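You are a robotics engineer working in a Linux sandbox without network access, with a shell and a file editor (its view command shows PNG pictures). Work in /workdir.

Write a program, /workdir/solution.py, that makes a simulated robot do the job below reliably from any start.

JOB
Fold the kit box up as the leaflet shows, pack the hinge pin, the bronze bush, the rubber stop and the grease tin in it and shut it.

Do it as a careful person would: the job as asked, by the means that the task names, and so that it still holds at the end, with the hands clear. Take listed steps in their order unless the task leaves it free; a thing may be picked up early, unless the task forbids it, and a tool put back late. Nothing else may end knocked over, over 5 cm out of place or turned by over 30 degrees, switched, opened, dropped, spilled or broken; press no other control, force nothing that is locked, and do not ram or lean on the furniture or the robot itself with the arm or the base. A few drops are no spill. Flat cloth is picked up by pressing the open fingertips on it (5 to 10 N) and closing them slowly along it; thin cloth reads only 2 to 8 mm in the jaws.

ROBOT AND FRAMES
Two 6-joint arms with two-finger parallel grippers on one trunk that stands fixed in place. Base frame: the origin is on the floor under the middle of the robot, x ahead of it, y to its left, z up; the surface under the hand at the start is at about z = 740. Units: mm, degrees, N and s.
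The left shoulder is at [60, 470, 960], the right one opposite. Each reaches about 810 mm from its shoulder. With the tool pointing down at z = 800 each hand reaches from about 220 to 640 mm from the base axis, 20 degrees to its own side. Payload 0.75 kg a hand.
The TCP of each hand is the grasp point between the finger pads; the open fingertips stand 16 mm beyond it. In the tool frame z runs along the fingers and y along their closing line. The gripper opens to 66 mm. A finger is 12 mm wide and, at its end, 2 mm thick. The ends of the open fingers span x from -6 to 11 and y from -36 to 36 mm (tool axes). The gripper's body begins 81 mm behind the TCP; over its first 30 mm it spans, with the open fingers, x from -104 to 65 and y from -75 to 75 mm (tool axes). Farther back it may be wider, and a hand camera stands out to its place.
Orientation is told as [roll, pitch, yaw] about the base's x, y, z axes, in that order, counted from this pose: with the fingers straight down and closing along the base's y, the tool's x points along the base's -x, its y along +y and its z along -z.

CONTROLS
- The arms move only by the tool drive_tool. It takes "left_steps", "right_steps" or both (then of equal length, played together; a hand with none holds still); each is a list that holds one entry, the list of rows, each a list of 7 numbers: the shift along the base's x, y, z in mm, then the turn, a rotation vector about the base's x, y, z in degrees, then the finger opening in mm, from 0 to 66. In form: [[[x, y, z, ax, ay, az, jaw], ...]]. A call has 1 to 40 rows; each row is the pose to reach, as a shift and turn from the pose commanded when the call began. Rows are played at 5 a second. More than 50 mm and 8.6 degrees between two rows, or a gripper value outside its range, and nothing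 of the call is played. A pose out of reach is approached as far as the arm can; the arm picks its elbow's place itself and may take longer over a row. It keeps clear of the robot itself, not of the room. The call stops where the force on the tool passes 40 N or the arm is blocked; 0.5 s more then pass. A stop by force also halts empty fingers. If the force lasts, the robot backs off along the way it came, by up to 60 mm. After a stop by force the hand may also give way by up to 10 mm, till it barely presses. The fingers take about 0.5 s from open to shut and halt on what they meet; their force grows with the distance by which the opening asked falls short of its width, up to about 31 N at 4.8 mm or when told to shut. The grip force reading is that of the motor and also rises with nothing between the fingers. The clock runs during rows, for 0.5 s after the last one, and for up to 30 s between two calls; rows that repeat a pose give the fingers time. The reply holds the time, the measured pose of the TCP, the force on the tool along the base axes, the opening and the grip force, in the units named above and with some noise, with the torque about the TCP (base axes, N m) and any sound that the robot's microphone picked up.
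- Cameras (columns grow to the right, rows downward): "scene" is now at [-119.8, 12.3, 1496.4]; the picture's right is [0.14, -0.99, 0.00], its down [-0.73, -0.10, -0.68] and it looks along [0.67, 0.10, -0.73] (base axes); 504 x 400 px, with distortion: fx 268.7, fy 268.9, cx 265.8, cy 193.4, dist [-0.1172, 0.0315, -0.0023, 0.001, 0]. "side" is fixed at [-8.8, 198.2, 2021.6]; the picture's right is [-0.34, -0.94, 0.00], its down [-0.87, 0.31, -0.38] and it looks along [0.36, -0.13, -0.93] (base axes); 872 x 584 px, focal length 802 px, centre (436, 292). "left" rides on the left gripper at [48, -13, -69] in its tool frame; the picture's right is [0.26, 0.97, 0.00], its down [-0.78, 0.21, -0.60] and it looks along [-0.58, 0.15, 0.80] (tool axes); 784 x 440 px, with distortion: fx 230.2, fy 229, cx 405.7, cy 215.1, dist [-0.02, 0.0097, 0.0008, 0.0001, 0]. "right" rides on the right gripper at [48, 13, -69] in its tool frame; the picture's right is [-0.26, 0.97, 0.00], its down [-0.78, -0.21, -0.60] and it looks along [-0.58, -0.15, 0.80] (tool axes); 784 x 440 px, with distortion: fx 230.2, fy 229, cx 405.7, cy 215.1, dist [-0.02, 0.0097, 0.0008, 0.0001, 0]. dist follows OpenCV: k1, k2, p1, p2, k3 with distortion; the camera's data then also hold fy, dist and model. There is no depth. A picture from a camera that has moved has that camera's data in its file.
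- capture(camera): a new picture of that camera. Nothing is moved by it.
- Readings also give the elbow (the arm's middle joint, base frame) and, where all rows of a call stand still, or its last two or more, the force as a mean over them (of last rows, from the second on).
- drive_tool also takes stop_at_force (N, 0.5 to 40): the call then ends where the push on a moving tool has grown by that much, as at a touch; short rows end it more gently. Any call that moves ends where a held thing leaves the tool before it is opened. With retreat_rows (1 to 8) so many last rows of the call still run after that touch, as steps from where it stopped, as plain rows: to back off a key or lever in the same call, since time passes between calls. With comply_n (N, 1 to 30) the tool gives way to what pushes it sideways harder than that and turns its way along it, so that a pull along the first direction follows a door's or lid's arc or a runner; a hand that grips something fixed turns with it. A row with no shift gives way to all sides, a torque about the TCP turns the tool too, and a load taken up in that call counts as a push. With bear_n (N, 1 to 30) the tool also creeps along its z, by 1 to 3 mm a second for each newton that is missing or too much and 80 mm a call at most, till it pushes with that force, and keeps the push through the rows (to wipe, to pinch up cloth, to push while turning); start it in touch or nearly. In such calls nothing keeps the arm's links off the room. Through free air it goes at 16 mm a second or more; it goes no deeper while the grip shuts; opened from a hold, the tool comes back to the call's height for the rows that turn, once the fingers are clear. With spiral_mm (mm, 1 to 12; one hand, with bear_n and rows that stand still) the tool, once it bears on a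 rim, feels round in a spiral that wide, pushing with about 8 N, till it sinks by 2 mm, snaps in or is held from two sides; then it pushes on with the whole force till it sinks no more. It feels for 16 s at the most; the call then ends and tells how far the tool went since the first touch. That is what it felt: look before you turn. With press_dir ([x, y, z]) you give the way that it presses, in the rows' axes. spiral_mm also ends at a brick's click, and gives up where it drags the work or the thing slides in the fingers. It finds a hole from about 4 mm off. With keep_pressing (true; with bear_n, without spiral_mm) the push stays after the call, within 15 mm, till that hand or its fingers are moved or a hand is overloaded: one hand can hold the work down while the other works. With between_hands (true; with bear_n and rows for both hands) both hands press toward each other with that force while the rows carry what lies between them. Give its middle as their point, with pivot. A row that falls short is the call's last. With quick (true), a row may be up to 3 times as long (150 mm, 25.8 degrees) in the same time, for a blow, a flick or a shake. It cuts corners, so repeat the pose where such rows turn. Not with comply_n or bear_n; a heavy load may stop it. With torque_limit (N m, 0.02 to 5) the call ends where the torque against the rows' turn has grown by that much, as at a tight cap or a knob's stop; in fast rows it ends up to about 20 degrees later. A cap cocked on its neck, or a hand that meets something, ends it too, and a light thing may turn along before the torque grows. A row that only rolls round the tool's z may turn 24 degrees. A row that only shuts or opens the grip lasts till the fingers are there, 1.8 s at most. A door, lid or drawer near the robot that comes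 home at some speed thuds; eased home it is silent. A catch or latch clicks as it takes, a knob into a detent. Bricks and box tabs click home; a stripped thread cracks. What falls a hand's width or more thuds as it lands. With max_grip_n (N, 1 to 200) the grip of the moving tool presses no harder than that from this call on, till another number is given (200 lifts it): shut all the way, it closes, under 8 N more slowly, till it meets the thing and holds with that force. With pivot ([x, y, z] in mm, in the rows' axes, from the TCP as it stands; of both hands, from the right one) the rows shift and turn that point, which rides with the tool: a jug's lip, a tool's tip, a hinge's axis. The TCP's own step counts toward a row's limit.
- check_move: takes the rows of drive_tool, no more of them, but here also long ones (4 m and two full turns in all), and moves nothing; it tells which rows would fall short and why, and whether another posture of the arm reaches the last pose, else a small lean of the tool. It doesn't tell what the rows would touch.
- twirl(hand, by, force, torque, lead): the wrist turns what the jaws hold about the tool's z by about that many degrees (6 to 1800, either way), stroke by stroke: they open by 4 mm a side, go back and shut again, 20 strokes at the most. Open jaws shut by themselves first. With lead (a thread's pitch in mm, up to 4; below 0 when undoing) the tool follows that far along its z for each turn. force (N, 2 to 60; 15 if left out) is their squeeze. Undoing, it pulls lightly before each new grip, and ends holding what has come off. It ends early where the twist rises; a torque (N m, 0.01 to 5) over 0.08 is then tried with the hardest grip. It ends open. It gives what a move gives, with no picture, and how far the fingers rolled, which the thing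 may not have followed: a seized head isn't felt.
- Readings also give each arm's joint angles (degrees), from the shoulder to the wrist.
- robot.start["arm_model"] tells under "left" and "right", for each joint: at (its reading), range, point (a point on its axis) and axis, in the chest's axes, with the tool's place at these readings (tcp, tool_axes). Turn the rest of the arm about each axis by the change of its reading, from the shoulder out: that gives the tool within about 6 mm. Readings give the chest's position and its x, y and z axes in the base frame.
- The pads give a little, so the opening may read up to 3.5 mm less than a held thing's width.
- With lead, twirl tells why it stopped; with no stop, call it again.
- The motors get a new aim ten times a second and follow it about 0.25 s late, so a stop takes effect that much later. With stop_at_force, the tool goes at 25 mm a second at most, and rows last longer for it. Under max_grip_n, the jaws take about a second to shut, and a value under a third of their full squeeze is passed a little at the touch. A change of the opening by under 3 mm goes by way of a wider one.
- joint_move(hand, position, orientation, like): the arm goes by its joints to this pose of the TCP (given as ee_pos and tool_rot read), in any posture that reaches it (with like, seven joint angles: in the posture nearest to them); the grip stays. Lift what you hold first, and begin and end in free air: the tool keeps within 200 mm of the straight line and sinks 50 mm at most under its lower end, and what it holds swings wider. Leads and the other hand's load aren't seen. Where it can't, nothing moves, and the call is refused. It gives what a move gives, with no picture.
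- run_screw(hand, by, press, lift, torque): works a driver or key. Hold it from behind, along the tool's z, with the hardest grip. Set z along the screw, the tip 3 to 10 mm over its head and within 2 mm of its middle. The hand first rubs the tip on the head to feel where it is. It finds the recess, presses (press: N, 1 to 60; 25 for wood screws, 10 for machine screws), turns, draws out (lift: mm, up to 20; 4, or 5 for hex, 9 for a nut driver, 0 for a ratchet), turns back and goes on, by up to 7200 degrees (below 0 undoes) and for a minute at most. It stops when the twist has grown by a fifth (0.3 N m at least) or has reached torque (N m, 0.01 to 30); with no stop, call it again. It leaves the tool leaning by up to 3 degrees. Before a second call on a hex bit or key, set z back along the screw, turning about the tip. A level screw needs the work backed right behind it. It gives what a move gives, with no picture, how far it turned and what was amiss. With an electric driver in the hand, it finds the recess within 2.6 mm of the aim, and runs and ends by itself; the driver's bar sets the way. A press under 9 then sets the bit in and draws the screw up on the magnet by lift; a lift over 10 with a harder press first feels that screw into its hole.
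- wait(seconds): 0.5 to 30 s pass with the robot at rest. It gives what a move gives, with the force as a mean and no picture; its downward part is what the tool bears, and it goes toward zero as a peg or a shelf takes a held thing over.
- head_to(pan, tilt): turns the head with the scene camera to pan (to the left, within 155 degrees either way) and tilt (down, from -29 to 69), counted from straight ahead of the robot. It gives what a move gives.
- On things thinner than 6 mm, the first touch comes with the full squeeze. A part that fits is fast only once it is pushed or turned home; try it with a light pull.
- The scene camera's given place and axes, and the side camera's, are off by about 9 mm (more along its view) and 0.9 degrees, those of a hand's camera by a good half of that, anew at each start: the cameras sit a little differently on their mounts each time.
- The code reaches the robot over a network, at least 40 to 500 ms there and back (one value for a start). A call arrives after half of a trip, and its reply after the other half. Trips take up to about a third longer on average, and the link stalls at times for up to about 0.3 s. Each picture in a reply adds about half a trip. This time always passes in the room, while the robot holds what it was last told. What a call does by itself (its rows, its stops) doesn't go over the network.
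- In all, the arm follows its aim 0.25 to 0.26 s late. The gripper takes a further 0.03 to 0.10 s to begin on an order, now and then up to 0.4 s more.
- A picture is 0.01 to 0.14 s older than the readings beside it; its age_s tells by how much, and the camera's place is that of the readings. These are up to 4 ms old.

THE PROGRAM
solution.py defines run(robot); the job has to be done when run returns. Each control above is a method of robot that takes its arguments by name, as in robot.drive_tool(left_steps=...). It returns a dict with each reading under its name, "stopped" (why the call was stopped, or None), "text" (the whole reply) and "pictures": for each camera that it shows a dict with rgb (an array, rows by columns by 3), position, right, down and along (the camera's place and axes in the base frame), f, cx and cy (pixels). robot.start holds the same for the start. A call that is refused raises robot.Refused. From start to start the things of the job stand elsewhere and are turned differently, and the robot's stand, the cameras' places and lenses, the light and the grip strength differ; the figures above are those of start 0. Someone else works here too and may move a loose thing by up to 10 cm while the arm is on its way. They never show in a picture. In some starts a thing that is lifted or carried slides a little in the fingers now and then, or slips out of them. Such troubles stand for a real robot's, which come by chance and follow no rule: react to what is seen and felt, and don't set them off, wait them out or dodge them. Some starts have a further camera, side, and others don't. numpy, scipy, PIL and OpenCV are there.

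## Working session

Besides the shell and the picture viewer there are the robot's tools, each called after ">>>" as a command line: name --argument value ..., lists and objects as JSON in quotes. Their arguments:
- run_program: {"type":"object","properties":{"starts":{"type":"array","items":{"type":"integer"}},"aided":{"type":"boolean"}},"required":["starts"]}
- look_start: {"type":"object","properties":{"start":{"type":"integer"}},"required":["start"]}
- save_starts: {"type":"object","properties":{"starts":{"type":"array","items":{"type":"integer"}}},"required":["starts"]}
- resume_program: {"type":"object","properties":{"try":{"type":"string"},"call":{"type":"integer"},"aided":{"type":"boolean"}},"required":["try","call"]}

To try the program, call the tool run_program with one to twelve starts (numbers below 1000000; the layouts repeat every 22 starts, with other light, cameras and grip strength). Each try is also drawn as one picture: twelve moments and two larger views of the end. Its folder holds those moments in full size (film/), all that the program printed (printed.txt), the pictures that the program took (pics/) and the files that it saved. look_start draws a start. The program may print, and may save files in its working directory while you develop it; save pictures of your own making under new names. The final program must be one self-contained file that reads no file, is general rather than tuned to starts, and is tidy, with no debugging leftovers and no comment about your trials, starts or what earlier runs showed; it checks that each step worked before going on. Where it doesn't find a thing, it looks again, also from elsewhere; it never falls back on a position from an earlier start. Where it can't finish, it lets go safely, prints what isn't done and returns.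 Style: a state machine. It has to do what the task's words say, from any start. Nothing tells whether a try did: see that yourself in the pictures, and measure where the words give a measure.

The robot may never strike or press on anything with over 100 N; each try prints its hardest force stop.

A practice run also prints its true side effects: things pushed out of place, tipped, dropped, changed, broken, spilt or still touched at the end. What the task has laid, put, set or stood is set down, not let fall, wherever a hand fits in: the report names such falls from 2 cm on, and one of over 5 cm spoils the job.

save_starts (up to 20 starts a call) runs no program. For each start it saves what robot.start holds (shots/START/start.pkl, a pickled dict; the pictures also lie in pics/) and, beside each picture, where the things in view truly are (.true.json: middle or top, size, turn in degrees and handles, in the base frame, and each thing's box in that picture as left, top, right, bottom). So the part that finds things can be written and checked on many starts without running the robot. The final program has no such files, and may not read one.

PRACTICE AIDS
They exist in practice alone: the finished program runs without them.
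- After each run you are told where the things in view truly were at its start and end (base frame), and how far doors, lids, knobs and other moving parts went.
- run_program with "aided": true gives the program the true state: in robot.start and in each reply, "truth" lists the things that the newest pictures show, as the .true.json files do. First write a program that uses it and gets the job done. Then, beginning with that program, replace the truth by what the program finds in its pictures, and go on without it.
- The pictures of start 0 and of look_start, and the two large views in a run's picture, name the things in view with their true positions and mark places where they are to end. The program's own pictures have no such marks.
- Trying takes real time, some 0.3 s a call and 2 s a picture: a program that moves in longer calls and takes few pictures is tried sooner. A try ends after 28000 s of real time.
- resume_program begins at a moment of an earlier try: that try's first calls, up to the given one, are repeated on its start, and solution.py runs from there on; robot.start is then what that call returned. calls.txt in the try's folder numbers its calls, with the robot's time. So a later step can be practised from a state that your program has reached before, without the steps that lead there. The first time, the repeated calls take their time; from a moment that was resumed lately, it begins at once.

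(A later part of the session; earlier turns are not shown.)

```bash
cd /workdir && cat src/20_card.py src/25_room.py src/35_moves.py
```

```text
# ---------------------------------------------------------------- the card

HALF = 1.5


def mirrored(half):
    return half + [(-u, v) for u, v in half[::-1]]


def panel_table():
    """Name: (parent, a point of the crease, way from the crease into the panel, outline).

    Flat-card coordinates: u away from the robot, v toward the lid, from the floor's middle."""
    table = {
        "floor": (None, (0, 0), (0, 1), mirrored([(91.5, -76.5), (91.5, 76.5)])),
        "front": ("floor", (0, -76.5), (0, -1), mirrored([(93, -125.5), (93, -76.5)])),
        "rim": ("front", (0, -125.5), (0, -1), mirrored([(89, -132.5), (89, -125.5)])),
        "inner": ("rim", (0, -132.5), (0, -1), mirrored([(86.5, -178), (89, -132.5)])),
        "back": ("floor", (0, 76.5), (0, 1), mirrored([(91.5, 76.5), (91.5, 125.5)])),
        "lid": ("back", (0, 125.5), (0, 1), mirrored([(88, 125.5), (88, 268.5)])),
        "flap": ("lid", (0, 268.5), (0, 1), mirrored([(83, 268.5), (71, 308.5)])),
    }
    for name, s in (("near", -1), ("far", 1)):
        for part, parent, crease, way, outline in (
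                ("side", "floor", (91.5, 0), (1, 0), [(91.5, -73), (141, -73), (141, 73), (91.5, 73)]),
                ("front ear", name + " side", (117, -73), (0, -1),
                 [(95, -133), (129.5, -133), (139.5, -114), (139.5, -73), (95, -73)]),
                ("back ear", name + " side", (117, 73), (0, 1),
                 [(95, 73), (139.5, 73), (139.5, 110), (129.5, 129), (95, 129)]),
                ("wing", "lid", (87, 197), (1, 0),
                 [(87, 131.3), (100, 135.3), (110, 144.5), (119, 158.5), (128.3, 176), (128.3, 246.3), (87, 261.3)])):
            table[f"{name} {part}"] = (parent, (s * crease[0], crease[1]), (s * way[0], way[1]),
                                       [(s * u, v) for u, v in outline][::s])
    return table


class Panel:
    """One stiff piece of the card, with points along its cut edges."""

    def __init__(self, name, parent, crease, way, outline):
        self.name, self.parent = name, parent
        self.crease, self.way = vec(*crease, 0), vec(*way, 0)
        self.axis = np.cross(self.way, UP)
        self.corners = np.array([(u, v, 0.0) for u, v in outline])
        self.sides = np.roll(self.corners, -1, 0) - self.corners
        self.normals = np.cross(unit(self.sides), UP)
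        self.depth, self.width = np.ptp(self.corners @ self.way), np.ptp(self.corners @ self.axis)

    def covers(self, points, margin=0.0):
        return (points @ self.normals.T - (self.corners * self.normals).sum(1)).max(-1) < margin

    def border(self, spacing):
        points, normals = [], []
        for corner, side, normal in zip(self.corners, self.sides, self.normals):
            length = np.linalg.norm(side)
            for along in np.arange(3, length - 2, spacing):
                points.append(corner + side * along / length)
                normals.append(normal)
        points, normals = np.array(points), np.array(normals)
        if self.name == "inner":
            points[(normals[:, 1] < -0.9) & (np.abs(np.abs(points[:, 0]) - 50.5) < 17), 1] -= 3
        return points, normals


PANELS = {name: Panel(name, *row) for name, row in panel_table().items()}
CREASES = [name for name in PANELS if name != "floor"]


def card_edges(spacing=4):
    """Points on all panel borders: their panel, place, outward normal and whether they lie on a crease."""
    owner, points, normals, creased = [], [], [], []
    for index, panel in enumerate(PANELS.values()):
        at, out = panel.border(spacing)
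        shared = np.zeros(len(at), bool)
        for child in PANELS.values():
            if child.parent == panel.name:
                shared |= child.covers(at + 0.5 * out)
        at, out = at[~shared], out[~shared]
        owner += [index] * len(at)
        points.append(at)
        normals.append(out)
        creased.append((out @ panel.way < -0.99) & (panel.parent is not None))
    return np.array(owner), np.vstack(points), np.vstack(normals), np.concatenate(creased)


EDGE_OWNER, EDGE_POINTS, EDGE_NORMALS, EDGE_CREASED = card_edges()


class Card:
    """Where the card lies and how far each crease is folded; `hand` is -1 with the lid to the right."""

    def __init__(self, x, y, yaw, hand):
        self.state = np.r_[x, y, yaw, np.zeros(len(CREASES))]
        self.hand = hand

    def __getitem__(self, crease):
        return self.state[3 + CREASES.index(crease)]

    def __setitem__(self, crease, angle):
        self.state[3 + CREASES.index(crease)] = angle

    def folded(self, angles=()):
        """A copy with some creases at other angles."""
        other = Card(0, 0, 0, self.hand)
        other.state = self.state.copy()
        for crease, angle in dict(angles).items():
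            other[crease] = angle
        return other

    @property
    def axes(self):
        return turn(UP * self.state[2]) * vec(1, self.hand, 1)

    def at(self, u, v, height):
        """Base-frame place of a point given from the floor's middle and above the table."""
        return vec(*self.state[:2], TABLE) + self.axes @ vec(u, v, height)

    def frames(self):
        """For each panel the (matrix, shift) that takes its flat coordinates to the base frame."""
        frames = {"floor": (self.axes, self.at(0, 0, HALF))}
        for name, angle in zip(CREASES, self.state[3:]):
            panel = PANELS[name]
            matrix, shift = frames[panel.parent]
            fold = turn(panel.axis * angle)
            frames[name] = (matrix @ fold, shift + matrix @ (panel.crease - fold @ panel.crease))
        return frames

    def point(self, name, u, v, lift=0.0):
        matrix, shift = self.frames()[name]
        return matrix @ vec(u, v, lift) + shift

    def edges(self):
        """Edge points, their outward normals and their panels' face normals in the base frame."""
        matrices, shifts = (np.array(x)[EDGE_OWNER] for x in zip(*self.frames().values()))
        return (np.einsum("nij,nj->ni", matrices, EDGE_POINTS) + shifts,
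                np.einsum("nij,nj->ni", matrices, EDGE_NORMALS), matrices[:, :, 2])

    def hits(self, eye, points, margin=0.0):
        """Per panel and point: how far beyond the point the sight line meets that panel (inf if not)."""
        rays = points - eye
        distance = np.linalg.norm(rays, axis=1)
        beyond = []
        for name, (matrix, shift) in self.frames().items():
            origin, way = (eye - shift) @ matrix, rays @ matrix
            reach = -origin[2] / (way[:, 2] + 1e-9)
            met = PANELS[name].covers(origin + reach[:, None] * way, margin) & (reach > 0)
            beyond.append(np.where(met, (reach - 1) * distance, np.inf))
        return np.array(beyond)

    def motions(self, points, owner):
        """How the points move per unit of each state variable."""
        moves = np.zeros((len(self.state), len(points), 3))
        moves[0, :, 0] = moves[1, :, 1] = 1
        moves[2] = np.cross(UP, points - self.at(0, 0, 0)) * RAD
        frames = self.frames()
        for index, name in enumerate(PANELS):
            mine = owner == index
            while name != "floor":
                panel, (matrix, shift) = PANELS[name], frames[name]
                moves[3 + CREASES.index(name), mine] = self.hand * RAD * np.cross(
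                    matrix @ panel.axis, points[mine] - matrix @ panel.crease - shift)
                name = panel.parent
        return moves


# ---------------------------------------------------------------- clearances

PLINTH_FRONT, PLINTH_TOP = 180, 881
FINGER_SECTIONS = ((16, (-1, 9.3), (0, 1.5)), (-22, (-14, 17), (3, 16)), (-45, (-21, 22), (5, 27)), (-78, (-33, 28), (5, 31)))


def block(xs, ys, zs, spacing=18):
    axes = [np.linspace(low, high, int((high - low) / spacing) + 2) for low, high in (xs, ys, zs)]
    return np.stack(np.meshgrid(*axes), -1).reshape(-1, 3)


def finger_points():
    depth, widths, thickness = (np.array(column)[::-1] for column in zip(*FINGER_SECTIONS))
    return np.array([(x, np.interp(z, depth, y), z) for z in np.arange(16, -79, -4.0) for y in thickness.T
                     for x in np.linspace(*(np.interp(z, depth, w) for w in widths.T), 3)])


FINGER = finger_points()
HAND_BODY = np.vstack([block((-38, 22), (-75, 75), (-110, -81)), block((-104, -45), (-22, 22), (-138, -100)),
                       block((-22, 22), (-30, 30), (-218, -110)), block((38, 64), (-24, 24), (-90, -64))])


def hand_points(pose):
    """Points on the fingers and on the gripper's body, in the base frame."""
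    finger = FINGER + vec(0, pose.jaw / 2, 0)
    return [points @ pose.axes.T + pose.tcp for points in (np.vstack([finger, finger * vec(1, -1, 1)]), HAND_BODY)]


def gap_between(a, b):
    return cdist(np.vstack(hand_points(a)), np.vstack(hand_points(b))).min()


def gap_to_plinth(pose):
    points = np.vstack(hand_points(pose))
    return np.maximum(points[:, 0] - PLINTH_FRONT, points[:, 2] - PLINTH_TOP).min()


def gaps_to_card(points, card):
    """The least distance of the points from each panel's surface."""
    gaps = {}
    for name, (matrix, shift) in card.frames().items():
        panel, local = PANELS[name], (points - shift) @ matrix
        outside = (local @ panel.normals.T - (panel.corners * panel.normals).sum(1)).max(1)
        gaps[name] = np.hypot(np.maximum(outside, 0), local[:, 2]).min() - HALF
    return gaps


# ---------------------------------------------------------------- folding moves

CREASE_TORQUE = 1.0
U, V = vec(1, 0, 0), vec(0, 1, 0)


def ray(degrees):
    return vec(cos(degrees), sin(degrees))


class Stance:
    """Poses of a hand whose fingers close across a crease, told by distance from the crease and height.

    `camera` is the hand camera's side in card coordinates; the fingers point `lean` degrees away from it."""

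    def __init__(self, card, panel, along, camera, lean):
        self.card, self.panel, self.camera, self.lean = card, PANELS[panel], camera, lean
        self.origin, self.outward = self.panel.crease + along * np.abs(self.panel.axis), self.panel.way

    def pose(self, out, height, roll=0, jaw=66, finger=0, along=0, push=(0, 0)):
        """`finger` is 1 to place the outer fingertip, -1 the inner one. A roll above 0 lowers the outer finger."""
        outward, camera = self.card.axes @ self.outward, self.card.axes @ self.camera
        down = -UP * cos(roll) - outward * sin(roll)
        tip = self.card.at(*self.origin) + out * outward + (height + 5 * abs(sin(self.lean))) * UP + along * camera
        return Pose(tip - finger * jaw / 2 * (outward * cos(roll) - UP * sin(roll)),
                    tool_axes(down * cos(self.lean) - camera * sin(self.lean), camera), jaw, push[0] * outward + push[1] * UP)

    def place(self, pose, finger=0):
        """Distance from the crease, height and way along the crease of a fingertip."""
        outward, closing = self.card.axes @ self.outward, pose.axes[:, 1]
        tip = pose.tip + finger * np.sign(closing @ outward) * closing * pose.jaw / 2 - self.card.at(*self.origin)
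        return vec(tip @ outward, tip[2] - 5 * abs(sin(self.lean)), tip @ self.card.axes @ self.camera)


def pressing(card, u, v, heading, tilt, spin):
    """Shut fingers on the card, the hand leaning toward `heading` (0: away from the robot, 90: toward the lid)."""
    frame = turn(UP * heading) @ turn([0, tilt, 0]) @ turn(UP * spin)
    return Pose(card.at(u, v, 4 + 5 * sin(tilt) * abs(cos(spin))), tool_axes(card.axes @ -frame[:, 2], card.axes @ frame[:, 0]), 0)


def fold_path(stance, angles, roll):
    """The outer finger carries the panel's free edge round its crease."""
    panel, poses = stance.panel, []
    for angle in angles:
        bite = np.interp(angle, (25, 80), (12, 17))
        tip = vec(0, HALF) + panel.depth * ray(angle) + HALF * ray(angle - 90) - bite * ray(max(angle, 85 - roll))
        force = CREASE_TORQUE * panel.width * min(1, (angle - 20) / 90) / (panel.depth - bite)
        poses.append(stance.pose(*tip, roll, 66, 1, push=force * ray(angle + 90)))
    return poses


def ear_path(stance):
    """The inner finger sweeps an ear round its crease, then the fingers squeeze it against its side."""
    return [stance.pose(out, height, roll, jaw, -1, along) for out, along, height, roll, jaw in (
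        (24, 46, 15, -12, 8), (0, 46, 15, -12, 20), (-7, 45, 15, -12, 28), (-14, 43, 15, -12, 36), (-22, 37, 15, -12, 46),
        (-31, 25, 15, -12, 58), (-35, 8, 16, -10, 62), (-31, -12, 20, -6, 56), (-22, -30, 26, -2, 42), (-1, -32, 27, 0, 9))]


def lift_path(stance, angles):
    """The fingers hold the flap and carry back wall and lid round the back crease."""
    poses = []
    for angle in angles:
        slope = angle + 52 - 0.3 * angle
        poses.append(stance.pose(*(vec(0, HALF) + 192 * ray(angle) + 15 * ray(slope)), 90 - slope, 0))
    return poses


def shut_path(stance, angles):
    """The shut fingers get under the lid's end and push it up and over; the angles add up back wall and lid."""
    poses = []
    for angle in angles:
        roll = np.interp(angle, (10, 30, 80, 150), (42, 70, 70, 20))
        end = vec(0, HALF) + 49 * ray(min(angle, 90)) + 143 * ray(angle) + 3 * ray(angle - 90)
        bite = np.interp(angle, (10, 30), (22, 38))
        poses.append(stance.pose(*(end - bite * ray(max(angle, 105 - roll))), roll, 0))
    return poses


def roll_path(stance):
    """The inner finger rolls the inner wall over, while the outer one comes up behind the front wall."""
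    poses = []
    for front, curl, roll, gap in ((0, 28, 35, None), (6, 42, 35, None), (20, 48, 35, None), (40, 56, 35, None), (56, 68, 35, None), (70, 90, 35, 4),
                                   (84, 103, 30, 0), (90, 120, 15, 0), (90, 140, 3, 0), (90, 160, 0, 0), (90, 180, 0, 0)):
        slope = front + curl
        edge = vec(0, HALF) + 49 * ray(front) + 7 * ray(front + curl / 2) + 45.5 * ray(slope) + HALF * ray(slope - 90)
        tip = edge - 13 * ray(max(slope, 113 - roll))
        jaw = 0 if gap is None else (HALF + gap - (tip - (0, HALF)) @ ray(front - 90)) / (ray(-roll) @ ray(front - 90))
        poses.append(stance.pose(*tip, roll, jaw, -1, push=min(front, 70) / 18 * ray(front + 100)))
    return poses
```

```bash
cd /workdir && cat src/40_job.py exp/e9.py
```

```text
# ---------------------------------------------------------------- the job

def leaning(arm, heading, tilt, spin=0.0):
    """Tool axes leaning `tilt` from upright toward `heading` (0: to the other arm, 90: away from the robot)."""
    s = arm.side
    return turn(UP * s * (heading - 90)) @ turn([0, -tilt, 0]) @ DOWNWARD @ turn(UP * s * spin)


class Job:
    def __init__(self, robot):
        self.robot, self.body = robot, Body(robot)
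        self.card = None

    def picture(self, camera):
        picture = self.robot.capture(camera=camera)["pictures"][camera]
        SPY.log.append(dict(camera=camera, picture=picture, n=SPY.n, true=dict(SPY.fresh), angles=SPY.angles(self.card.hand if self.card else 1), state=None if self.card is None else self.card.state.copy(), hand=self.card and self.card.hand, arms={a.name: (a.joints, a.opening, a.errors, a.mount_error, a.mount) for a in self.body.arms}))  # DEV
        return picture

    def swing(self, goals):
        return self.body.play({arm: swung(arm, arm.goal, pose) + [pose] for arm, pose in goals.items()})

    def parked(self, arm):
        return Pose(vec(300, 330 * arm.side, 960), leaning(arm, 45, 0), 66)

    def survey(self):
        body = self.body
        for arm in body.arms:
            body.go(arm, self.parked(arm))
        self.robot.head_to(pan=0, tilt=52)
        scene = View(self.picture("scene"))
        self.card, score = find_flat(scene)
        middle = self.card.at(0, 64, 0)
        pictures = {arm: [] for arm in body.arms}
        for arm in body.arms:
            for ahead, aside, height, *lean in ((-60, 170, 150, 35, 0, 0), (50, 170, 120, -10, 20, 0), (0, 200, 80, 0, 30, 0),
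                                                (-30, 60, 110, 10, 30, -80), (-120, 100, 110, 60, 15, 0), (10, 90, 130, 40, 20, 70)):
                pose = Pose(middle + vec(ahead, aside * arm.side, height), leaning(arm, *lean), 66)
                for _ in range(15):
                    if arm.room(pose) < 5:
                        pose = pose.shifted(15 * unit((arm.shoulder - pose.tip) * vec(1, 1, 0)))
                self.swing({arm: pose})
                arm.learn_lag(0.25)
                pictures[arm].append(self.picture(arm.name))
            self.swing({arm: self.parked(arm)})
        for _ in range(2):
            counts = calibrate(body.arms, pictures, self.card)
        note(counts, self.card.state[:3], [(a.errors, a.mount_error, a.lag) for a in body.arms], SPY.tell())  # DEV
        for arm in body.arms:
            arm.goal = arm.pose.with_jaw(66)
        self.lid_arm, self.front_arm = body.arms[::self.card.hand]

    def other(self, arm):
        return self.body.left if arm is self.body.right else self.body.right

    def own_side(self, arm):
        """The way to the arm's end of the card, in card coordinates."""
        return V if arm is self.lid_arm else -V

    def standoff(self, arm, pose):
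        back = self.card.axes @ self.own_side(arm) * 50
        return pose.pushing().shifted(back + UP * max(0, TABLE + 100 - pose.tip[2]))

    def come_near(self, goals):
        """Brings hands over the poses where they are to work and looks at the card from there."""
        self.swing({arm: self.standoff(arm, pose) for arm, pose in goals.items()})
        for arm in goals:
            arm.learn_lag(0.3)
        self.look(goals)

    def descend(self, arm, pose, gap=0):
        """Comes down on a pose from above and stops `gap` over it."""
        pose = pose.pushing().shifted(UP * gap)
        self.body.move(arm, [pose.shifted(UP * max(0, TABLE + 75 - pose.tip[2])), pose])
        self.body.settle(arm)

    def withdraw(self, *arms):
        tracks = {}
        for arm in arms:
            free = arm.pose.with_jaw(arm.goal.jaw)
            above = free.shifted(UP * max(20, TABLE + 75 - free.tip[2]))
            tracks[arm] = straight(arm.goal, [free, above, self.standoff(arm, above)], 20)
        self.body.play(tracks)

    def holding(self, arm, u, v, tilt=35):
        side = self.own_side(arm)[1]
        return pressing(self.card, u, v, 90 * side, tilt, 90 * side)

    def hold(self, arm, pose, force=18, against=(0, 0, 0)):
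        self.descend(arm, pose, 6)
        self.body.move(arm, [pose.pushing(-3 * UP), pose.pushing(-force * UP + against)], step=4, rest=0)

    def drag(self, place):
        """Slides the card over the table with a fingertip of each hand."""
        spots = {self.front_arm: -40, self.lid_arm: 200}
        self.come_near({arm: self.holding(arm, 0, v, 25) for arm, v in spots.items()})
        for arm, v in spots.items():
            self.hold(arm, self.holding(arm, 0, v, 25), 7)
        start = self.card.state[:3].copy()
        count = int(np.abs((place - start) * vec(1, 1, 3)).max() / 7) + 2
        tracks = {arm: [arm.goal] for arm in spots}
        for part in np.arange(1, count + 1) / count:
            self.card.state[:3] = start + part * (place - start)
            for arm, v in spots.items():
                pose = self.holding(arm, 0, v, 25)
                tracks[arm].append(pose.pushing(2 * unit(pose.tip - tracks[arm][-1].tip) - 7 * UP))
        self.body.play(tracks)
        self.withdraw(*spots)

    def stance(self, arm, panel, along, camera, path, least=0):
        """The stance with the least lean from which the arm reaches all of `path(stance)`."""
        for lean in np.arange(least, 43, 2.0):
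            stance = Stance(self.card, panel, along, camera, lean)
            if min(arm.room(pose) for pose in path(stance)) > 3:
                return stance
        raise Trouble(f"the {panel} is out of reach")

    def loosen(self, arm, panel, along, camera, level=3.0):
        """Pinches a flat panel's edge against a finger that presses beyond its crease, and rolls the hand to lift it.

        Tells whether the edge stayed in the fingers to the end."""
        body, start = self.body, PANELS[panel].depth - 62
        stance = self.stance(arm, panel, along, camera, lambda s: [s.pose(start, -15, level, 66, -1)])

        def pinch(inner, roll, span):
            return stance.pose(inner, 3.5, roll, span, -1, push=(0, np.interp(roll, (-36, -15), (-16, -21))))

        self.come_near({arm: pinch(start, level, 66)})
        self.hold(arm, pinch(start, level, 66), 21)
        t = self.brief(arm, stance)  # DEV
        body.play({arm: [arm.goal.with_jaw(53)] * 4}, max_grip_n=11)
        t += self.brief(arm, stance)  # DEV
        inner, span = stance.place(arm.pose, -1)[0], arm.opening
        rolls = np.r_[level - 1, 1, 0, -2:-37:-2.6]
        body.play({arm: [pinch(inner, roll, span - roll ** 2 / 260).with_jaw(38 if roll < 1 else 53) for roll in rolls]})
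        t += self.brief(arm, stance)  # DEV
        held = arm.opening > 42
        body.move(arm, [arm.pose.with_jaw(arm.opening + 6)], max_grip_n=200)
        note(panel, stance.lean, t, held, SPY.angles(self.card.hand).get(panel))  # DEV
        self.withdraw(arm)
        return held

    def overfold(self, arm, panel, along, camera, least, angle, spot, tilt, dwell):
        """Folds a loosened panel far enough over, and for long enough, that it springs back to upright."""
        helper, angles = self.other(arm), np.r_[np.linspace(24, angle, 11), angle]

        def poses(stance):
            return [stance.pose(stance.panel.depth + 6, 4, 0, 66, 1)] + fold_path(stance, angles, 0)

        stance = self.stance(arm, panel, along, camera, poses, least)
        self.come_near({arm: poses(stance)[0], helper: self.holding(helper, *spot, tilt)})
        path, hold = poses(stance), self.holding(helper, *spot, tilt)
        self.hold(helper, hold, against=1.5 * unit((path[6].tip - hold.tip) * vec(1, 1, 0)))
        SPY.stance = stance  # DEV
        self.descend(arm, path[0])
        self.body.follow(arm, path[1:])
        self.robot.wait(seconds=dwell)
        self.say(f"over {stance.lean}", arm, stance)  # DEV
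        self.body.move(arm, fold_path(stance, np.linspace(angle, 0.5 * angle, 6), 0), step=10)
        self.withdraw(arm)
        self.withdraw(helper)

    def fold_ear(self, arm, side, spot):
        helper, camera = self.other(arm), self.own_side(arm)
        stance = self.stance(arm, side + " side", 73 * camera[1], camera, ear_path, 16)
        self.come_near({arm: ear_path(stance)[0], helper: self.holding(helper, *spot)})
        self.hold(helper, self.holding(helper, *spot))
        path = ear_path(stance)
        self.descend(arm, path[0])
        SPY.stance = stance  # DEV
        self.body.follow(arm, path[1:6])
        self.body.move(arm, path[6:], step=8, rest=3, max_grip_n=12)
        self.say(f"ear {stance.lean}", arm, stance)  # DEV
        self.body.move(arm, [stance.pose(-40, 30, 0, 60, -1, -25)], step=8, max_grip_n=200)
        self.withdraw(arm)
        self.withdraw(helper)

    def roll_front(self):
        arm, helper, stance = self.front_arm, self.lid_arm, Stance(self.card, "front", 0, -U, 0)
        self.come_near({arm: roll_path(stance)[0], helper: self.holding(helper, 0, 40)})
        self.hold(helper, self.holding(helper, 0, 40), against=self.card.axes @ V * -3)
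        path = roll_path(stance)
        self.descend(arm, stance.pose(112, 2.5, 35, 0))
        SPY.stance = stance  # DEV
        self.body.follow(arm, [stance.pose(99, 3, 35, 0)] + path)
        self.body.move(arm, [arm.goal.with_jaw(0)], rest=3)
        self.say("squeezed", arm, stance)  # DEV
        self.body.move(arm, [arm.goal.with_jaw(30)], rest=2)
        self.withdraw(arm)
        self.withdraw(helper)

    def raise_back(self):
        arm, helper, stance = self.lid_arm, self.front_arm, Stance(self.card, "back", 0, -U, 0)

        def start():
            return lift_path(stance, [0])[0].shifted(self.card.axes @ V * 25).with_jaw(34)

        self.come_near({arm: start(), helper: self.holding(helper, 0, 10, 30)})
        self.hold(helper, self.holding(helper, 0, 10, 30))
        self.descend(arm, start())
        path = lift_path(stance, np.arange(0, 91, 6))
        self.body.move(arm, [path[0].with_jaw(34), path[0]], step=6, rest=3)
        self.say("gripped", arm, stance)  # DEV
        self.body.move(arm, path)
        self.say("up", arm, stance)  # DEV
        self.body.move(arm, path[::-1])
        self.say("down", arm, stance)  # DEV
        self.body.move(arm, [path[2], path[2].with_jaw(34), path[2].with_jaw(34).shifted(self.card.axes @ V * 30)], step=8)
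        self.withdraw(arm)
        self.withdraw(helper)

    def shut(self):
        arm, helper, stance = self.lid_arm, self.front_arm, Stance(self.card, "back", 0, -U, 0)
        front = Stance(self.card, "front", 0, -U, 0)
        begin = self.card["back"] + self.card["lid"] * 0.75

        def start():
            return shut_path(stance, [begin])[0].shifted(self.card.axes @ V * 30)

        self.come_near({arm: start(), helper: front.pose(-3.5, 22, 0, 36)})
        self.descend(helper, front.pose(-3.5, 22, 0, 36))
        self.body.move(helper, [helper.goal.with_jaw(0)], rest=3)
        self.descend(arm, start())
        for angles in ((begin, begin + 8, 40, 55), (70, 85, 100), (110, 120)):
            self.body.move(arm, shut_path(stance, angles), step=10)
            self.say("shut", arm, stance)  # DEV
        self.body.move(helper, [front.pose(-3.5, 22, 0, 30), front.pose(10, 70, 20, 30), front.pose(20, 70, 35, 0), front.pose(3, 30, 35, 0)], step=10)
        for angles in ((130, 140, 150), (160,), (165,), (170,), (175,), (180,), (183,)):
            self.body.move(arm, shut_path(stance, angles), step=8)
            self.say("shut", arm, stance)  # DEV
        self.robot.wait(seconds=5)
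        self.withdraw(arm)
        self.withdraw(helper)
def plan(j):
    b=j.body
    F=lambda: j.front_arm; L=lambda: j.lid_arm
    def park(a): j.swing({a:j.parked(a)})
    def centre(x,y,yaw=0):
        place=vec(x,y*j.card.hand,yaw*j.card.hand)
        for _ in range(3):
            j.look(b.arms)
            if np.abs((j.card.state[:3]-place)*vec(1,1,3)).max()<12: break
            j.drag(place)
    def crack(arm,name,*a):
        for _ in range(4):
            j.loosen(arm,name,*a); j.look([arm])
            if j.card[name]>(7 if name=='inner' else 12): break
    return dict(
     survey=lambda:(j.survey(),frame_error(j)),
     drag=lambda:centre(410,-65),
     c_fs=lambda:(park(L()),crack(F(),'far side',-60,-V)),
     c_ns=lambda:crack(F(),'near side',-15,-V),
     c_in=lambda:crack(F(),'inner',0,-U),
     drag1=lambda:centre(415,-30),
     c_fw=lambda:(park(F()),crack(L(),'far wing',30,V)),
     c_nw=lambda:crack(L(),'near wing',15,V),
     c_fl=lambda:crack(L(),'flap',0,-U),
     drag2=lambda:centre(415,-30),
     o_ns=lambda:j.overfold(F(),'near side',-15,-V,20,138,(45,35),35,12),
     o_fs=lambda:j.overfold(F(),'far side',-15,-V,20,138,(-40,35),35,12),
     e_nb=lambda:j.fold_ear(L(),'near',(10,0)),
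     e_fb=lambda:j.fold_ear(L(),'far',(-10,10)),
     e_nf=lambda:j.fold_ear(F(),'near',(0,10)),
     e_ff=lambda:j.fold_ear(F(),'far',(0,10)),
     roll=lambda:j.roll_front(),
     back=lambda:j.raise_back(),
     drag3=lambda:centre(410,-130),
     o_nw=lambda:j.overfold(L(),'near wing',20,V,20,160,(40,150),30,20),
     o_fw=lambda:j.overfold(L(),'far wing',20,V,20,160,(-30,150),30,20),
     o_fl=lambda:j.overfold(L(),'flap',0,-U,0,170,(0,135),35,30),
     drag4=lambda:centre(400,-40),
     shut=lambda:j.shut(),
     end=lambda:(j.robot.wait(seconds=10),j.look(b.arms),note(SPY.tell(j.card.hand))))
def run(robot):
    j=Job(Spy(robot)); steps=plan(j)
    try:
        at=restore(j); names=list(steps)
        for n in names[names.index(at) if at else 0:]:
            if n!='survey': mark(j,n)
            SPY.traced=dict(e_nb=('near side',),roll=('front',)).get(n,())
            steps[n]()
    except Exception: note(traceback.format_exc(limit=-4)[-200:])
    finally: SPY.save()
```

```bash
cd /workdir && cat exp/dev.py exp/dry.py
```

```text
import pickle, time, traceback
np.set_printoptions(suppress=True, linewidth=220, precision=1)
_NOTES = []
def note(*a):
    _NOTES.append(" ".join(f"{x:.1f}" if isinstance(x, float) else str(x) for x in a))
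    if globals().get("OFFLINE"): print(_NOTES[-1])
class Spy:
    def __init__(s, robot):
        s._r = robot; s.start = robot.start; s.Refused = robot.Refused; s.log = []; s.true = {}; s.n = 0; s.calls = []; s.abort = True; s.marks = {}; s.t = 0; s._eat(robot.start)
        global SPY; SPY = s
        if globals().get("RESUME"):
            dummy = dict(position=np.zeros(3), right=vec(1, 0, 0), down=vec(0, 1, 0), along=UP)
            s.start = dict(s.start if "left_ee_pos" in s.start else robot.wait(seconds=0.5), pictures=dict(left=dummy, right=dummy))
    def _eat(s, r):
        s.fresh = {t["name"]: t for t in r.get("truth") or []}; s.true.update(s.fresh)
    def __getattr__(s, k):
        def f(**kw):
            r = getattr(s._r, k)(**kw); s.n += 1; s._eat(r); s.last = r; s.t = r.get('t', s.t)
            if k != "check_move":
                for l in r["text"].split("\n"):
                    if not l.startswith(("t:", "left_", "right_", "chest", "head", "taken", "stops so far", "left joints allow", "right joints allow")): note(f"   !call {s.n}:", l[:200])
                if s.abort and (r['stopped'] or 'out of reach' in r['text']): raise RuntimeError('stop')
            return r
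        return f
    def angles(s, hand=1):
        out = {}
        for n, t in s.fresh.items():
            if "now" in t:
                n = n[8:].replace("left", "near" if hand > 0 else "far").replace("right", "far" if hand > 0 else "near").replace("lid wing", "wing").replace("lid flap", "flap").replace("wall top", "rim").replace(" wall", "")
                out[n] = t["now"]
        return out
    def tell(s, hand=1):
        b = s.fresh.get("kit box", {})
        return f"#{s.n} box {b.get('centre')} {b.get('yaw')} tilt {b.get('tilt')} " + " ".join(f"{k}={v:.0f}" for k, v in sorted(s.angles(hand).items()) if abs(v) > 1.5)
    def save(s):
        pickle.dump(s.log, open("log.pkl", "wb")); pickle.dump(s.calls, open("calls.pkl", "wb")); open("notes.txt", "w").write("\n".join(_NOTES) + "\n")
def vet(arm, poses, other=None):
    return f"room {min(arm.room(p) for p in poses):.0f} q {arm.solve(poses[0]).round()} plinth {min(gap_to_plinth(p) for p in poses):.0f} table {min(hand_points(p)[1][:,2].min()-TABLE for p in poses):.0f}" + (f" hand {min(gap_between(p, other) for p in poses):.0f}" if other else "")
def mark(job, name):
    """Saves the job's state so that a later try can resume here."""
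    def plain(o):
        if isinstance(o, Arm): return ("Arm", o.name)
        if isinstance(o, (Pose, Card)): return (type(o).__name__, dict(o.__dict__))
        if isinstance(o, dict): return ("dict", {k: plain(v) for k, v in o.items()})
        return ("", o)
    state = dict(job={k: plain(v) for k, v in job.__dict__.items() if k not in ("robot", "body")},
                 **{a.name: {k: plain(v) for k, v in a.__dict__.items()} for a in job.body.arms})
    SPY.marks[name] = (SPY.n, pickle.dumps(state)); note(f"== {name} @{SPY.n} t={SPY.t}", SPY.tell(job.card.hand if job.card else 1))
    pickle.dump(SPY.marks, open("marks.pkl", "wb"))
def restore(job, blob=None):
    blob = blob or globals().get("RESUME")
    if not blob: return None
    import base64
    name, SPY.n, state = pickle.loads(base64.b64decode(blob)); state = pickle.loads(state)
    def rich(o):
        kind, v = o
        if kind == "Arm": return getattr(job.body, v)
        if kind == "dict": return {k: rich(x) for k, x in v.items()}
        if kind:
            x = globals()[kind].__new__(globals()[kind]); x.__dict__.update(v); return x
        return v
    for o, key in ((job, "job"), (job.body.left, "left"), (job.body.right, "right")):
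        o.__dict__.update({k: rich(v) for k, v in state[key].items()})
    return name
def _say(j, tag, arm, stance):
    note(f"{tag} {stance.place(arm.pose, -1).round()} j{arm.opening:.0f} m{(arm.miss() @ j.card.axes).round()}", SPY.tell(j.card.hand, True))
Job.say = _say
def _brief(j, arm, st):
    o, i = st.place(arm.pose, 1), st.place(arm.pose, -1)
    return f"|{o[0] - st.panel.depth:+.0f} {i[0]:.0f} dh{o[1] - i[1]:.1f} F{arm.force[2]:.0f} "
Job.brief = _brief
def _trace(s, arm):
    st = s.__dict__.get("stance")
    if st and st.panel.name in s.traced: note(f"  . {st.place(arm.pose, 1).round()} j{arm.opening:.0f} m{(arm.miss() @ st.card.axes).round()} p{(arm.goal.push @ st.card.axes).round()}", s.tell(st.card.hand, True))
Spy.traced = ()
Spy.trace = _trace
def _tell(s, hand=1, changes=False):
    b = s.fresh.get("kit box"); a = s.angles(hand); old = s.__dict__.setdefault("told", {})
    show = {k: v for k, v in a.items() if abs(v - (old.get(k, 0) if changes else 0)) > 1.5}; old.update(show if changes else a)
    short = lambda k: "".join(w[0] for w in k.split()) if " " in k else k
    return f"#{s.n} " + (f"box {b['centre'][0]:.0f},{b['centre'][1]:.0f},{b['yaw']:.0f} " + (f"TILT {b['tilt']} " if b['tilt'] else "") if b else "") + " ".join(f"{short(k)}={v:.0f}" for k, v in sorted(show.items()))
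Spy.tell = _tell
CENTRES = {"floor": (0, 0), "front": (0, -101), "rim": (0, -129), "inner": (0, -156.5), "back": (0, 101), "lid": (0, 197), "flap": (0, 288.5)}
for _n, _s in (("near", -1), ("far", 1)): CENTRES.update({_n + " side": (116.2 * _s, 0), _n + " front ear": (116.3 * _s, -103), _n + " back ear": (116.3 * _s, 101), _n + " wing": (105 * _s, 201)})
def true_card(fresh, guess):
    from scipy.optimize import least_squares
    c = guess.folded(); seen = {}
    for n, t in fresh.items():
        if "now" in t or n == "kit box":
            n = n[8:].replace("left", "near" if c.hand > 0 else "far").replace("right", "far" if c.hand > 0 else "near").replace("lid wing", "wing").replace("lid flap", "flap").replace("wall top", "rim").replace(" wall", "") or "floor"
            if "ear" not in n and "wing" not in n: seen[n] = t["centre"]
            if n != "floor": c[n] = t["now"]
    def res(x):
        c.state[:3] = x; f = c.frames()
        return np.concatenate([(f[n][0] @ vec(*CENTRES[n], 0) + f[n][1] - p)[:2] for n, p in seen.items()] + [(x - guess.state[:3]) * 1e-3])
    res(least_squares(res, guess.state[:3]).x); return c
def _look(j, arms):
    for arm in j.body.arms: j.picture(arm.name)
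    c = true_card(SPY.fresh, j.card); dx, dy, dyaw = j.frame_error
    c.state[:2] = (turn(UP * dyaw) @ vec(*c.state[:2], 0))[:2] + (dx, dy); c.state[2] += dyaw
    j.card.state[:] = c.state
def frame_error(j):
    c = true_card(SPY.true, j.card); dyaw = j.card.state[2] - c.state[2]
    j.frame_error = (*(j.card.state[:2] - (turn(UP * dyaw) @ vec(*c.state[:2], 0))[:2]), dyaw)
if not hasattr(Job, "look"): Job.look = _look
"""Kinematic dry run of a step list: reach and clearances per step."""
import sys; sys.path.insert(0,'.')
import lib
from lib import *
exec(open(sys.argv[1]).read(),lib.__dict__)
st=pickle.load(open('shots/13/start.pkl','rb'))
class R:
    start=st; Refused=Exception
    def wait(s,**k): return dict(text='t:',stopped=None)
lib.note=lambda *a:None
j=Job(Spy(R())); j.card=Card(415,-30,0,1); j.lid_arm,j.front_arm=j.body.arms
for a in j.body.arms: a.goal=j.parked(a); a.joints=a.solve(a.goal)
W={}
def play(s,tracks,**o):
    for i in range(max(map(len,tracks.values()))):
        for a,t in tracks.items():
            a.goal=p=t[min(i,len(t)-1)]; a.aim=a.joints=a.solve(p); a.opening=p.jaw
            body=hand_points(p)[1]; g=gaps_to_card(body,j.card)
            for k,v in (('room',a.room(p)),('plinth',gap_to_plinth(p)),('table',body[:,2].min()-TABLE),('card',min(g.values())),('hands',gap_between(*[x.goal for x in s.arms]))):
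                if v<W.get(k,(1e9,))[0]: W[k]=(round(v),a.name[0],((p.tip-j.card.at(0,0,0))@j.card.axes).round().astype(int).tolist())
    return True
Body.play=play; Job.look=lambda s,a:None; Job.say=lambda s,t,*a:W.setdefault('say',t)
after=dict(c_fs={'far side':18},c_ns={'near side':18},c_in={'inner':9},c_fw={'far wing':20},c_nw={'near wing':20},c_fl={'flap':22},o_ns={'near side':80},o_fs={'far side':80},e_nb={'near back ear':90},e_fb={'far back ear':90},e_nf={'near front ear':90},e_ff={'far front ear':90},roll={'front':90,'rim':90,'inner':90,'near side':90,'far side':90},back={'back':12},o_nw={'near wing':95},o_fw={'far wing':95},o_fl={'flap':104})
for n,f in list(lib.plan(j).items())[1:]:
    W.clear()
    if n.startswith('c_') or len(sys.argv)>2 and n not in sys.argv[2:] and not n.startswith('drag'): j.card.state[:]=j.card.folded(after.get(n,{})).state
    if len(sys.argv)>2 and n not in sys.argv[2:] and not n.startswith('drag'): continue
    try: f()
    except Trouble as e: print(n,e)
    j.card.state[:]=j.card.folded(after.get(n,{})).state
    if W: print(n,W.pop('say',''),*[f"{k} {v[0]}"+(f" {v[1]}{v[2]}" if v[0]<(3 if k=='room' else 12) else '') for k,v in W.items()])
```

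```bash
cd /workdir && cat src/30_sight.py; ls start0/pics pics | head -40
```

```text
# ---------------------------------------------------------------- seeing

FINGER_OUTLINE = (((14.6, 11.45, -10), (9.3, 0.4, 16)), ((9.3, 0, 16), (-1, 0, 16)), ((-1, 0, 16), (-13.05, 3.1, -20)))


class View:
    """A picture with its camera, whose place can be corrected."""

    def __init__(self, picture):
        self.picture = picture
        self.eye = np.array(picture["position"], float)
        axes = np.stack([picture[k] for k in ("right", "down", "along")], 1)
        self.axes = Rotation.from_matrix(axes).as_matrix()
        self.doubt = vec(15, 15, 15, 3, 3, 3)
        self.rgb = cv2.GaussianBlur(np.asarray(picture["rgb"], np.float32), (0, 0), 0.7)
        self.light = self.rgb.mean(2)
        self.tan = self.rgb[..., 0] - self.rgb[..., 2]
        self.hue = self.tan / (self.light + 10)

    def nudge(self, by):
        self.eye, self.axes = self.eye + by[:3], turn(by[3:]) @ self.axes

    def project(self, points):
        c = self.picture
        local = (points - self.eye) @ self.axes
        depth = np.maximum(local[..., 2], 0.35 * np.hypot(local[..., 0], local[..., 1]) + 1e-6)
        x, y = local[..., 0] / depth, local[..., 1] / depth
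        k1, k2, p1, p2, k3 = c.get("dist", np.zeros(5))
        r = x * x + y * y
        bulge = 1 + r * (k1 + r * (k2 + r * k3))
        x, y = x * bulge + 2 * p1 * x * y + p2 * (r + 2 * x * x), y * bulge + p1 * (r + 2 * y * y) + 2 * p2 * x * y
        return np.stack([c["cx"] + c["f"] * x, c["cy"] + c.get("fy", c["f"]) * y], -1)

    def shows(self, pixels, border=3):
        return ((pixels > border) & (pixels < vec(*self.light.shape[::-1]) - 1 - border)).all(-1)

    def across(self, points, along, outward):
        """Pixels of edge points and the unit normals of the edges in the picture."""
        pixels = self.project(points)
        tangent = self.project(points + 0.1 * along) - pixels
        normals = unit(tangent[:, ::-1] * vec(1, -1) + 1e-12)
        sense = ((self.project(points + 0.1 * outward) - pixels) * normals).sum(1)
        return pixels, normals * np.where(sense < 0, -1, 1)[:, None]

    def slopes(self, points, normals):
        """Pixels across each edge per mm that its point moves, and per unit that the camera is nudged."""
        pixels = self.project(points)
        per_mm = np.stack([((self.project(points + 0.1 * e) - pixels) * normals).sum(1) * 10 for e in np.eye(3)], 1)
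        return per_mm, -np.hstack([per_mm, np.cross(points - self.eye, per_mm) * RAD])

    def from_above(self, xs, ys, height):
        """The picture laid on a level plane, rows along x; also which cells it shows."""
        grid = np.stack(np.broadcast_arrays(xs[:, None], ys[None, :], height), -1)
        pixels = self.project(grid).astype(np.float32)
        return cv2.remap(self.rgb, pixels[..., 0], pixels[..., 1], cv2.INTER_LINEAR), self.shows(pixels, 1)


def peaks(response, offsets, weight=1.0):
    """Sub-pixel offset and height of the best peak in each row."""
    inner = response[:, 1:-1]
    tops = (inner >= response[:, :-2]) & (inner >= response[:, 2:])
    score = (response * weight)[:, 1:-1] * tops
    best, rows = score.argmax(1) + 1, np.arange(len(response))
    a, b, c = response[rows, best - 1], response[rows, best], response[rows, best + 1]
    shift = np.clip(0.5 * (a - c) / (a - 2 * b + c - 1e-9), -1, 1)
    return offsets[best] + shift * (offsets[1] - offsets[0]), score.max(1)


def fit_flat(view, card, reaches=(20, 10, 5, 3, 3)):
    """Moves the camera until the flat card's outline fits. Gives the fit's information matrix or None."""
    points, outward, _ = card.edges()
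    beside = np.isfinite(card.hits(view.eye, points + 6 * outward)).any(0)
    points, outward = points[~beside], outward[~beside]
    points[:, 2] += np.where(((view.eye - points) * outward).sum(1) > 0, -HALF, HALF)
    along = np.cross(UP, outward)
    pixels, normals = view.across(points, along, outward)
    shown = view.shows(pixels)
    if shown.sum() < 40:
        return None
    lit = cv2.erode(view.light, np.ones((5, 5))) > 0.22 * np.percentile(view.light, 85)
    hue, axes, total = np.where(lit, cv2.blur(view.hue, (3, 3)), np.nan), view.axes, np.zeros(6)
    span = np.arange(-2, 2.01, 1 / view.doubt[3]) * view.doubt[3]

    def contrast(tilt):
        view.axes = turn(tilt) @ axes
        moved = view.project(points[shown])
        return np.nansum(np.clip(sample(hue, moved - 6 * normals[shown]) - sample(hue, moved + 6 * normals[shown]), -0.5, 0.5))

    total[3:] = max((axes @ vec(a, b, 0) for a in span for b in span), key=contrast)
    view.axes = turn(total[3:]) @ axes
    for reach in reaches:
        pixels, normals = view.across(points, along, outward)
        offsets = np.arange(-reach - 3, reach + 3.1, 0.5)
        line = pixels[:, None] + normals[:, None] * offsets[:, None]
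        tan, light, tint = (sample(image, line) for image in (view.tan, view.light, view.hue))
        plain = (tint[:, :-12] - tint[:, 12:] > 0.25) & (light[:, 12:] > 0.25 * light[:, :-12])
        found, strength = peaks(tan[:, 5:-7] - tan[:, 7:-5], offsets[6:-6], plain)
        good = view.shows(pixels) & (strength > 4)
        if good.sum() < 40:
            return None
        slope, step, scale = view.slopes(points[good], normals[good])[1], np.zeros(6), reach
        for _ in range(6):
            weight = 1 / (1 + ((found[good] - slope @ step) / scale) ** 2)
            information = slope.T @ (slope * weight[:, None])
            step = np.linalg.solve(information + np.diag(view.doubt ** -2),
                                   slope.T @ (weight * found[good]) - total / view.doubt ** 2)
            scale = max(0.6, reach / 8, scale / 2)
        view.nudge(step)
        total += step
    close = np.abs(found[good] - slope @ step) < 0.8
    return information if close.sum() > max(40, 0.7 * good.sum()) else None


def flat_mask(card, xs, ys):
    mask = np.zeros((len(xs), len(ys)), np.float32)
    for name, (matrix, shift) in card.frames().items():
        corners = (PANELS[name].corners @ matrix.T + shift)[:, 1::-1]
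        cv2.fillConvexPoly(mask, np.round((corners - (ys[0], xs[0])) / (xs[1] - xs[0]) * 16).astype(np.int32), 1, shift=4)
    return mask


def find_flat(view):
    """The flat card that best explains the tan patch on the table, and how well it does."""
    xs, ys, around = np.arange(-150, 1000, 5.0), np.arange(-750, 750, 5.0), np.arange(-340, 341, 5.0)
    rgb, shown = view.from_above(xs, ys, TABLE + 3)
    tan = (rgb[..., 0] - rgb[..., 2]) * shown
    middle = tan[(xs > 250) & (xs < 650)][:, np.abs(ys) < 450]
    low, high = np.percentile(middle, (30, 90))
    tan = np.clip((tan - low) / (high - low + 1e-6), 0, 1).astype(np.float32)
    best = (-np.inf, None)
    for hand in (1, -1):
        for yaw in range(-88, 90, 4):
            inside = flat_mask(Card(0, 0, yaw, hand), around, around)
            ring = cv2.dilate(inside, np.ones((9, 9))) - inside
            score = cv2.matchTemplate(tan, inside / inside.sum() - ring / ring.sum(), cv2.TM_CCORR)
            row, column = np.unravel_index(score.argmax(), score.shape)
            if score.max() > best[0]:
                best = (score.max(), Card(xs[row] + 340, ys[column] + 340, yaw, hand))
    return best[1], best[0]


def fit_mount(arm, pictures):
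    """Shift and turn of the hand camera on its mount, from the open fingers in its pictures; with information."""
    view = View(dict(pictures[0], rgb=np.mean([p["rgb"] for p in pictures], 0)))
    view.eye, view.axes = arm.mount
    points, along = [], []
    for s in (1, -1):
        for ends in FINGER_OUTLINE:
            a, b = (np.array(ends) + vec(0, 33, 0)) * vec(1, s, 1)
            points += [a + (b - a) * part for part in np.linspace(0.15, 0.85, 9)]
            along += [unit(b - a) * s] * 9
    points, along = np.array(points), np.array(along)
    outward = np.cross(unit(points - view.eye), along)
    normals = view.across(points, along, outward)[1]
    shifts = np.stack(np.meshgrid(*[np.arange(-18, 18.1, 1.2)] * 3), -1).reshape(-1, 1, 3)
    pixels, shade = view.project(points - shifts), np.log(np.clip(view.light, 10, 80))
    total = np.r_[shifts[(sample(shade, pixels + 4 * normals) - sample(shade, pixels - 4 * normals)).sum(1).argmax(), 0], 0, 0, 0]
    view.nudge(total)
    prior = vec(4, 4, 5, 0.3, 0.3, 0.3) ** -2
    for reach in (8, 5, 3, 3):
        pixels, normals = view.across(points, along, outward)
        offsets = np.arange(-reach - 1, reach + 1.1, 0.5)
        light = sample(view.light, pixels[:, None] + normals[:, None] * offsets[:, None])
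        found = peaks(light[:, 4:] - light[:, :-4], offsets[2:-2])[0]
        slope, step = view.slopes(points, normals)[1], np.zeros(6)
        for scale in (reach, 2, 1):
            weight = 1 / (1 + ((found - slope @ step) / scale) ** 2)
            information = slope.T @ (slope * weight[:, None]) + np.diag(prior)
            step = np.linalg.solve(information, slope.T @ (weight * found) - prior * total)
        view.nudge(step)
        total += step
    return total, information


def hand_view(arm, picture):
    """The view of a hand camera, placed as well as the arm's errors are known."""
    view = View(picture)
    axes = view.axes @ Rotation.from_matrix(arm.mount[1]).as_matrix().T
    view.joints = arm.solve(Pose(view.eye + axes @ (TIP - arm.mount[0]), axes, 0))
    tcp, true_axes = arm.chain(arm.true_joints(view.joints))[2:]
    view.eye = tcp + true_axes @ (arm.mount[0] + arm.mount_error[:3])
    view.axes = true_axes @ turn(arm.mount_error[3:]) @ axes.T @ view.axes
    return view


ERROR_DOUBT = vec(1, 1, 1, 2, 2, 2, 0.01, 0.2, 0.2, 0.25, 0.25, 0.25, 0.01, 0.1, 0.15, 0.5, 0.5, 0.5)


def calibrate(arms, pictures, card):
    """Finds both arms' errors and the card's place from hand pictures of the flat card.

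    Gives the number of pictures that fitted for each arm."""
    size = 24 * len(arms) + 3
    fixed, pull, rows, counts = np.zeros((size, size)), np.zeros(size), [], []
    fixed[-3:, -3:] = np.diag(vec(20, 20, 3) ** -2)
    for index, arm in enumerate(arms):
        joints, mount = slice(24 * index, 24 * index + 18), slice(24 * index + 18, 24 * index + 24)
        fixed[joints, joints] = np.diag(ERROR_DOUBT ** -2)
        pull[joints] = -arm.errors / ERROR_DOUBT ** 2
        arm.mount_error, fixed[mount, mount] = fit_mount(arm, pictures[arm])
        counts.append(0)
        for picture in pictures[arm]:
            view = hand_view(arm, picture)
            eye, axes = view.eye, view.axes
            information = fit_flat(view, card)
            if information is None:
                continue
            points, spins, _, tool = arm.chain(arm.true_joints(view.joints))
            slope = np.zeros((6, size))
            slope[:, joints] = np.vstack([np.cross(spins, eye - points).T * RAD, spins.T]) @ arm.error_basis(view.joints)
            slope[:, mount] = np.kron(np.eye(2), tool)
            slope[0, -3] = slope[1, -2] = -1
            slope[:, -1] = -np.r_[np.cross(UP, eye - card.at(0, 0, 0)) * RAD, UP]
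            spread = np.linalg.inv(information + 1e-4 * np.eye(6)) + np.diag(vec(0.7, 0.7, 0.5, 0.15, 0.15, 0.15) ** 2)
            rows.append((slope, np.r_[view.eye - eye, rotvec(view.axes @ axes.T)], np.linalg.inv(spread)))
            counts[-1] += 1
    trust = np.ones(len(rows))
    for _ in range(5):
        found = np.linalg.solve(fixed + sum(t * a.T @ w @ a for t, (a, _, w) in zip(trust, rows)),
                                pull + sum(t * a.T @ w @ b for t, (a, b, w) in zip(trust, rows)))
        trust = [1 / (1 + (a @ found - b) @ w @ (a @ found - b) / 20) for a, b, w in rows]
    for a, b, w in rows: note("cal", (a @ found - b).round(1), round((a @ found - b) @ w @ (a @ found - b), 1))  # DEV
    for index, arm in enumerate(arms):
        arm.errors = arm.errors + found[24 * index:24 * index + 18]
        arm.mount_error = arm.mount_error + found[24 * index + 18:24 * index + 24]
    card.state[:3] += found[-3:]
    return counts
pics:
a.png
b.png
leaf.png
m_scene0.png
m_scene1.png
m_side0.png
m_side1.png
v.png

start0/pics:
000_left.json
000_left.png
000_right.json
000_right.png
000_scene.json
000_scene.png
000_side.json
000_side.png
```

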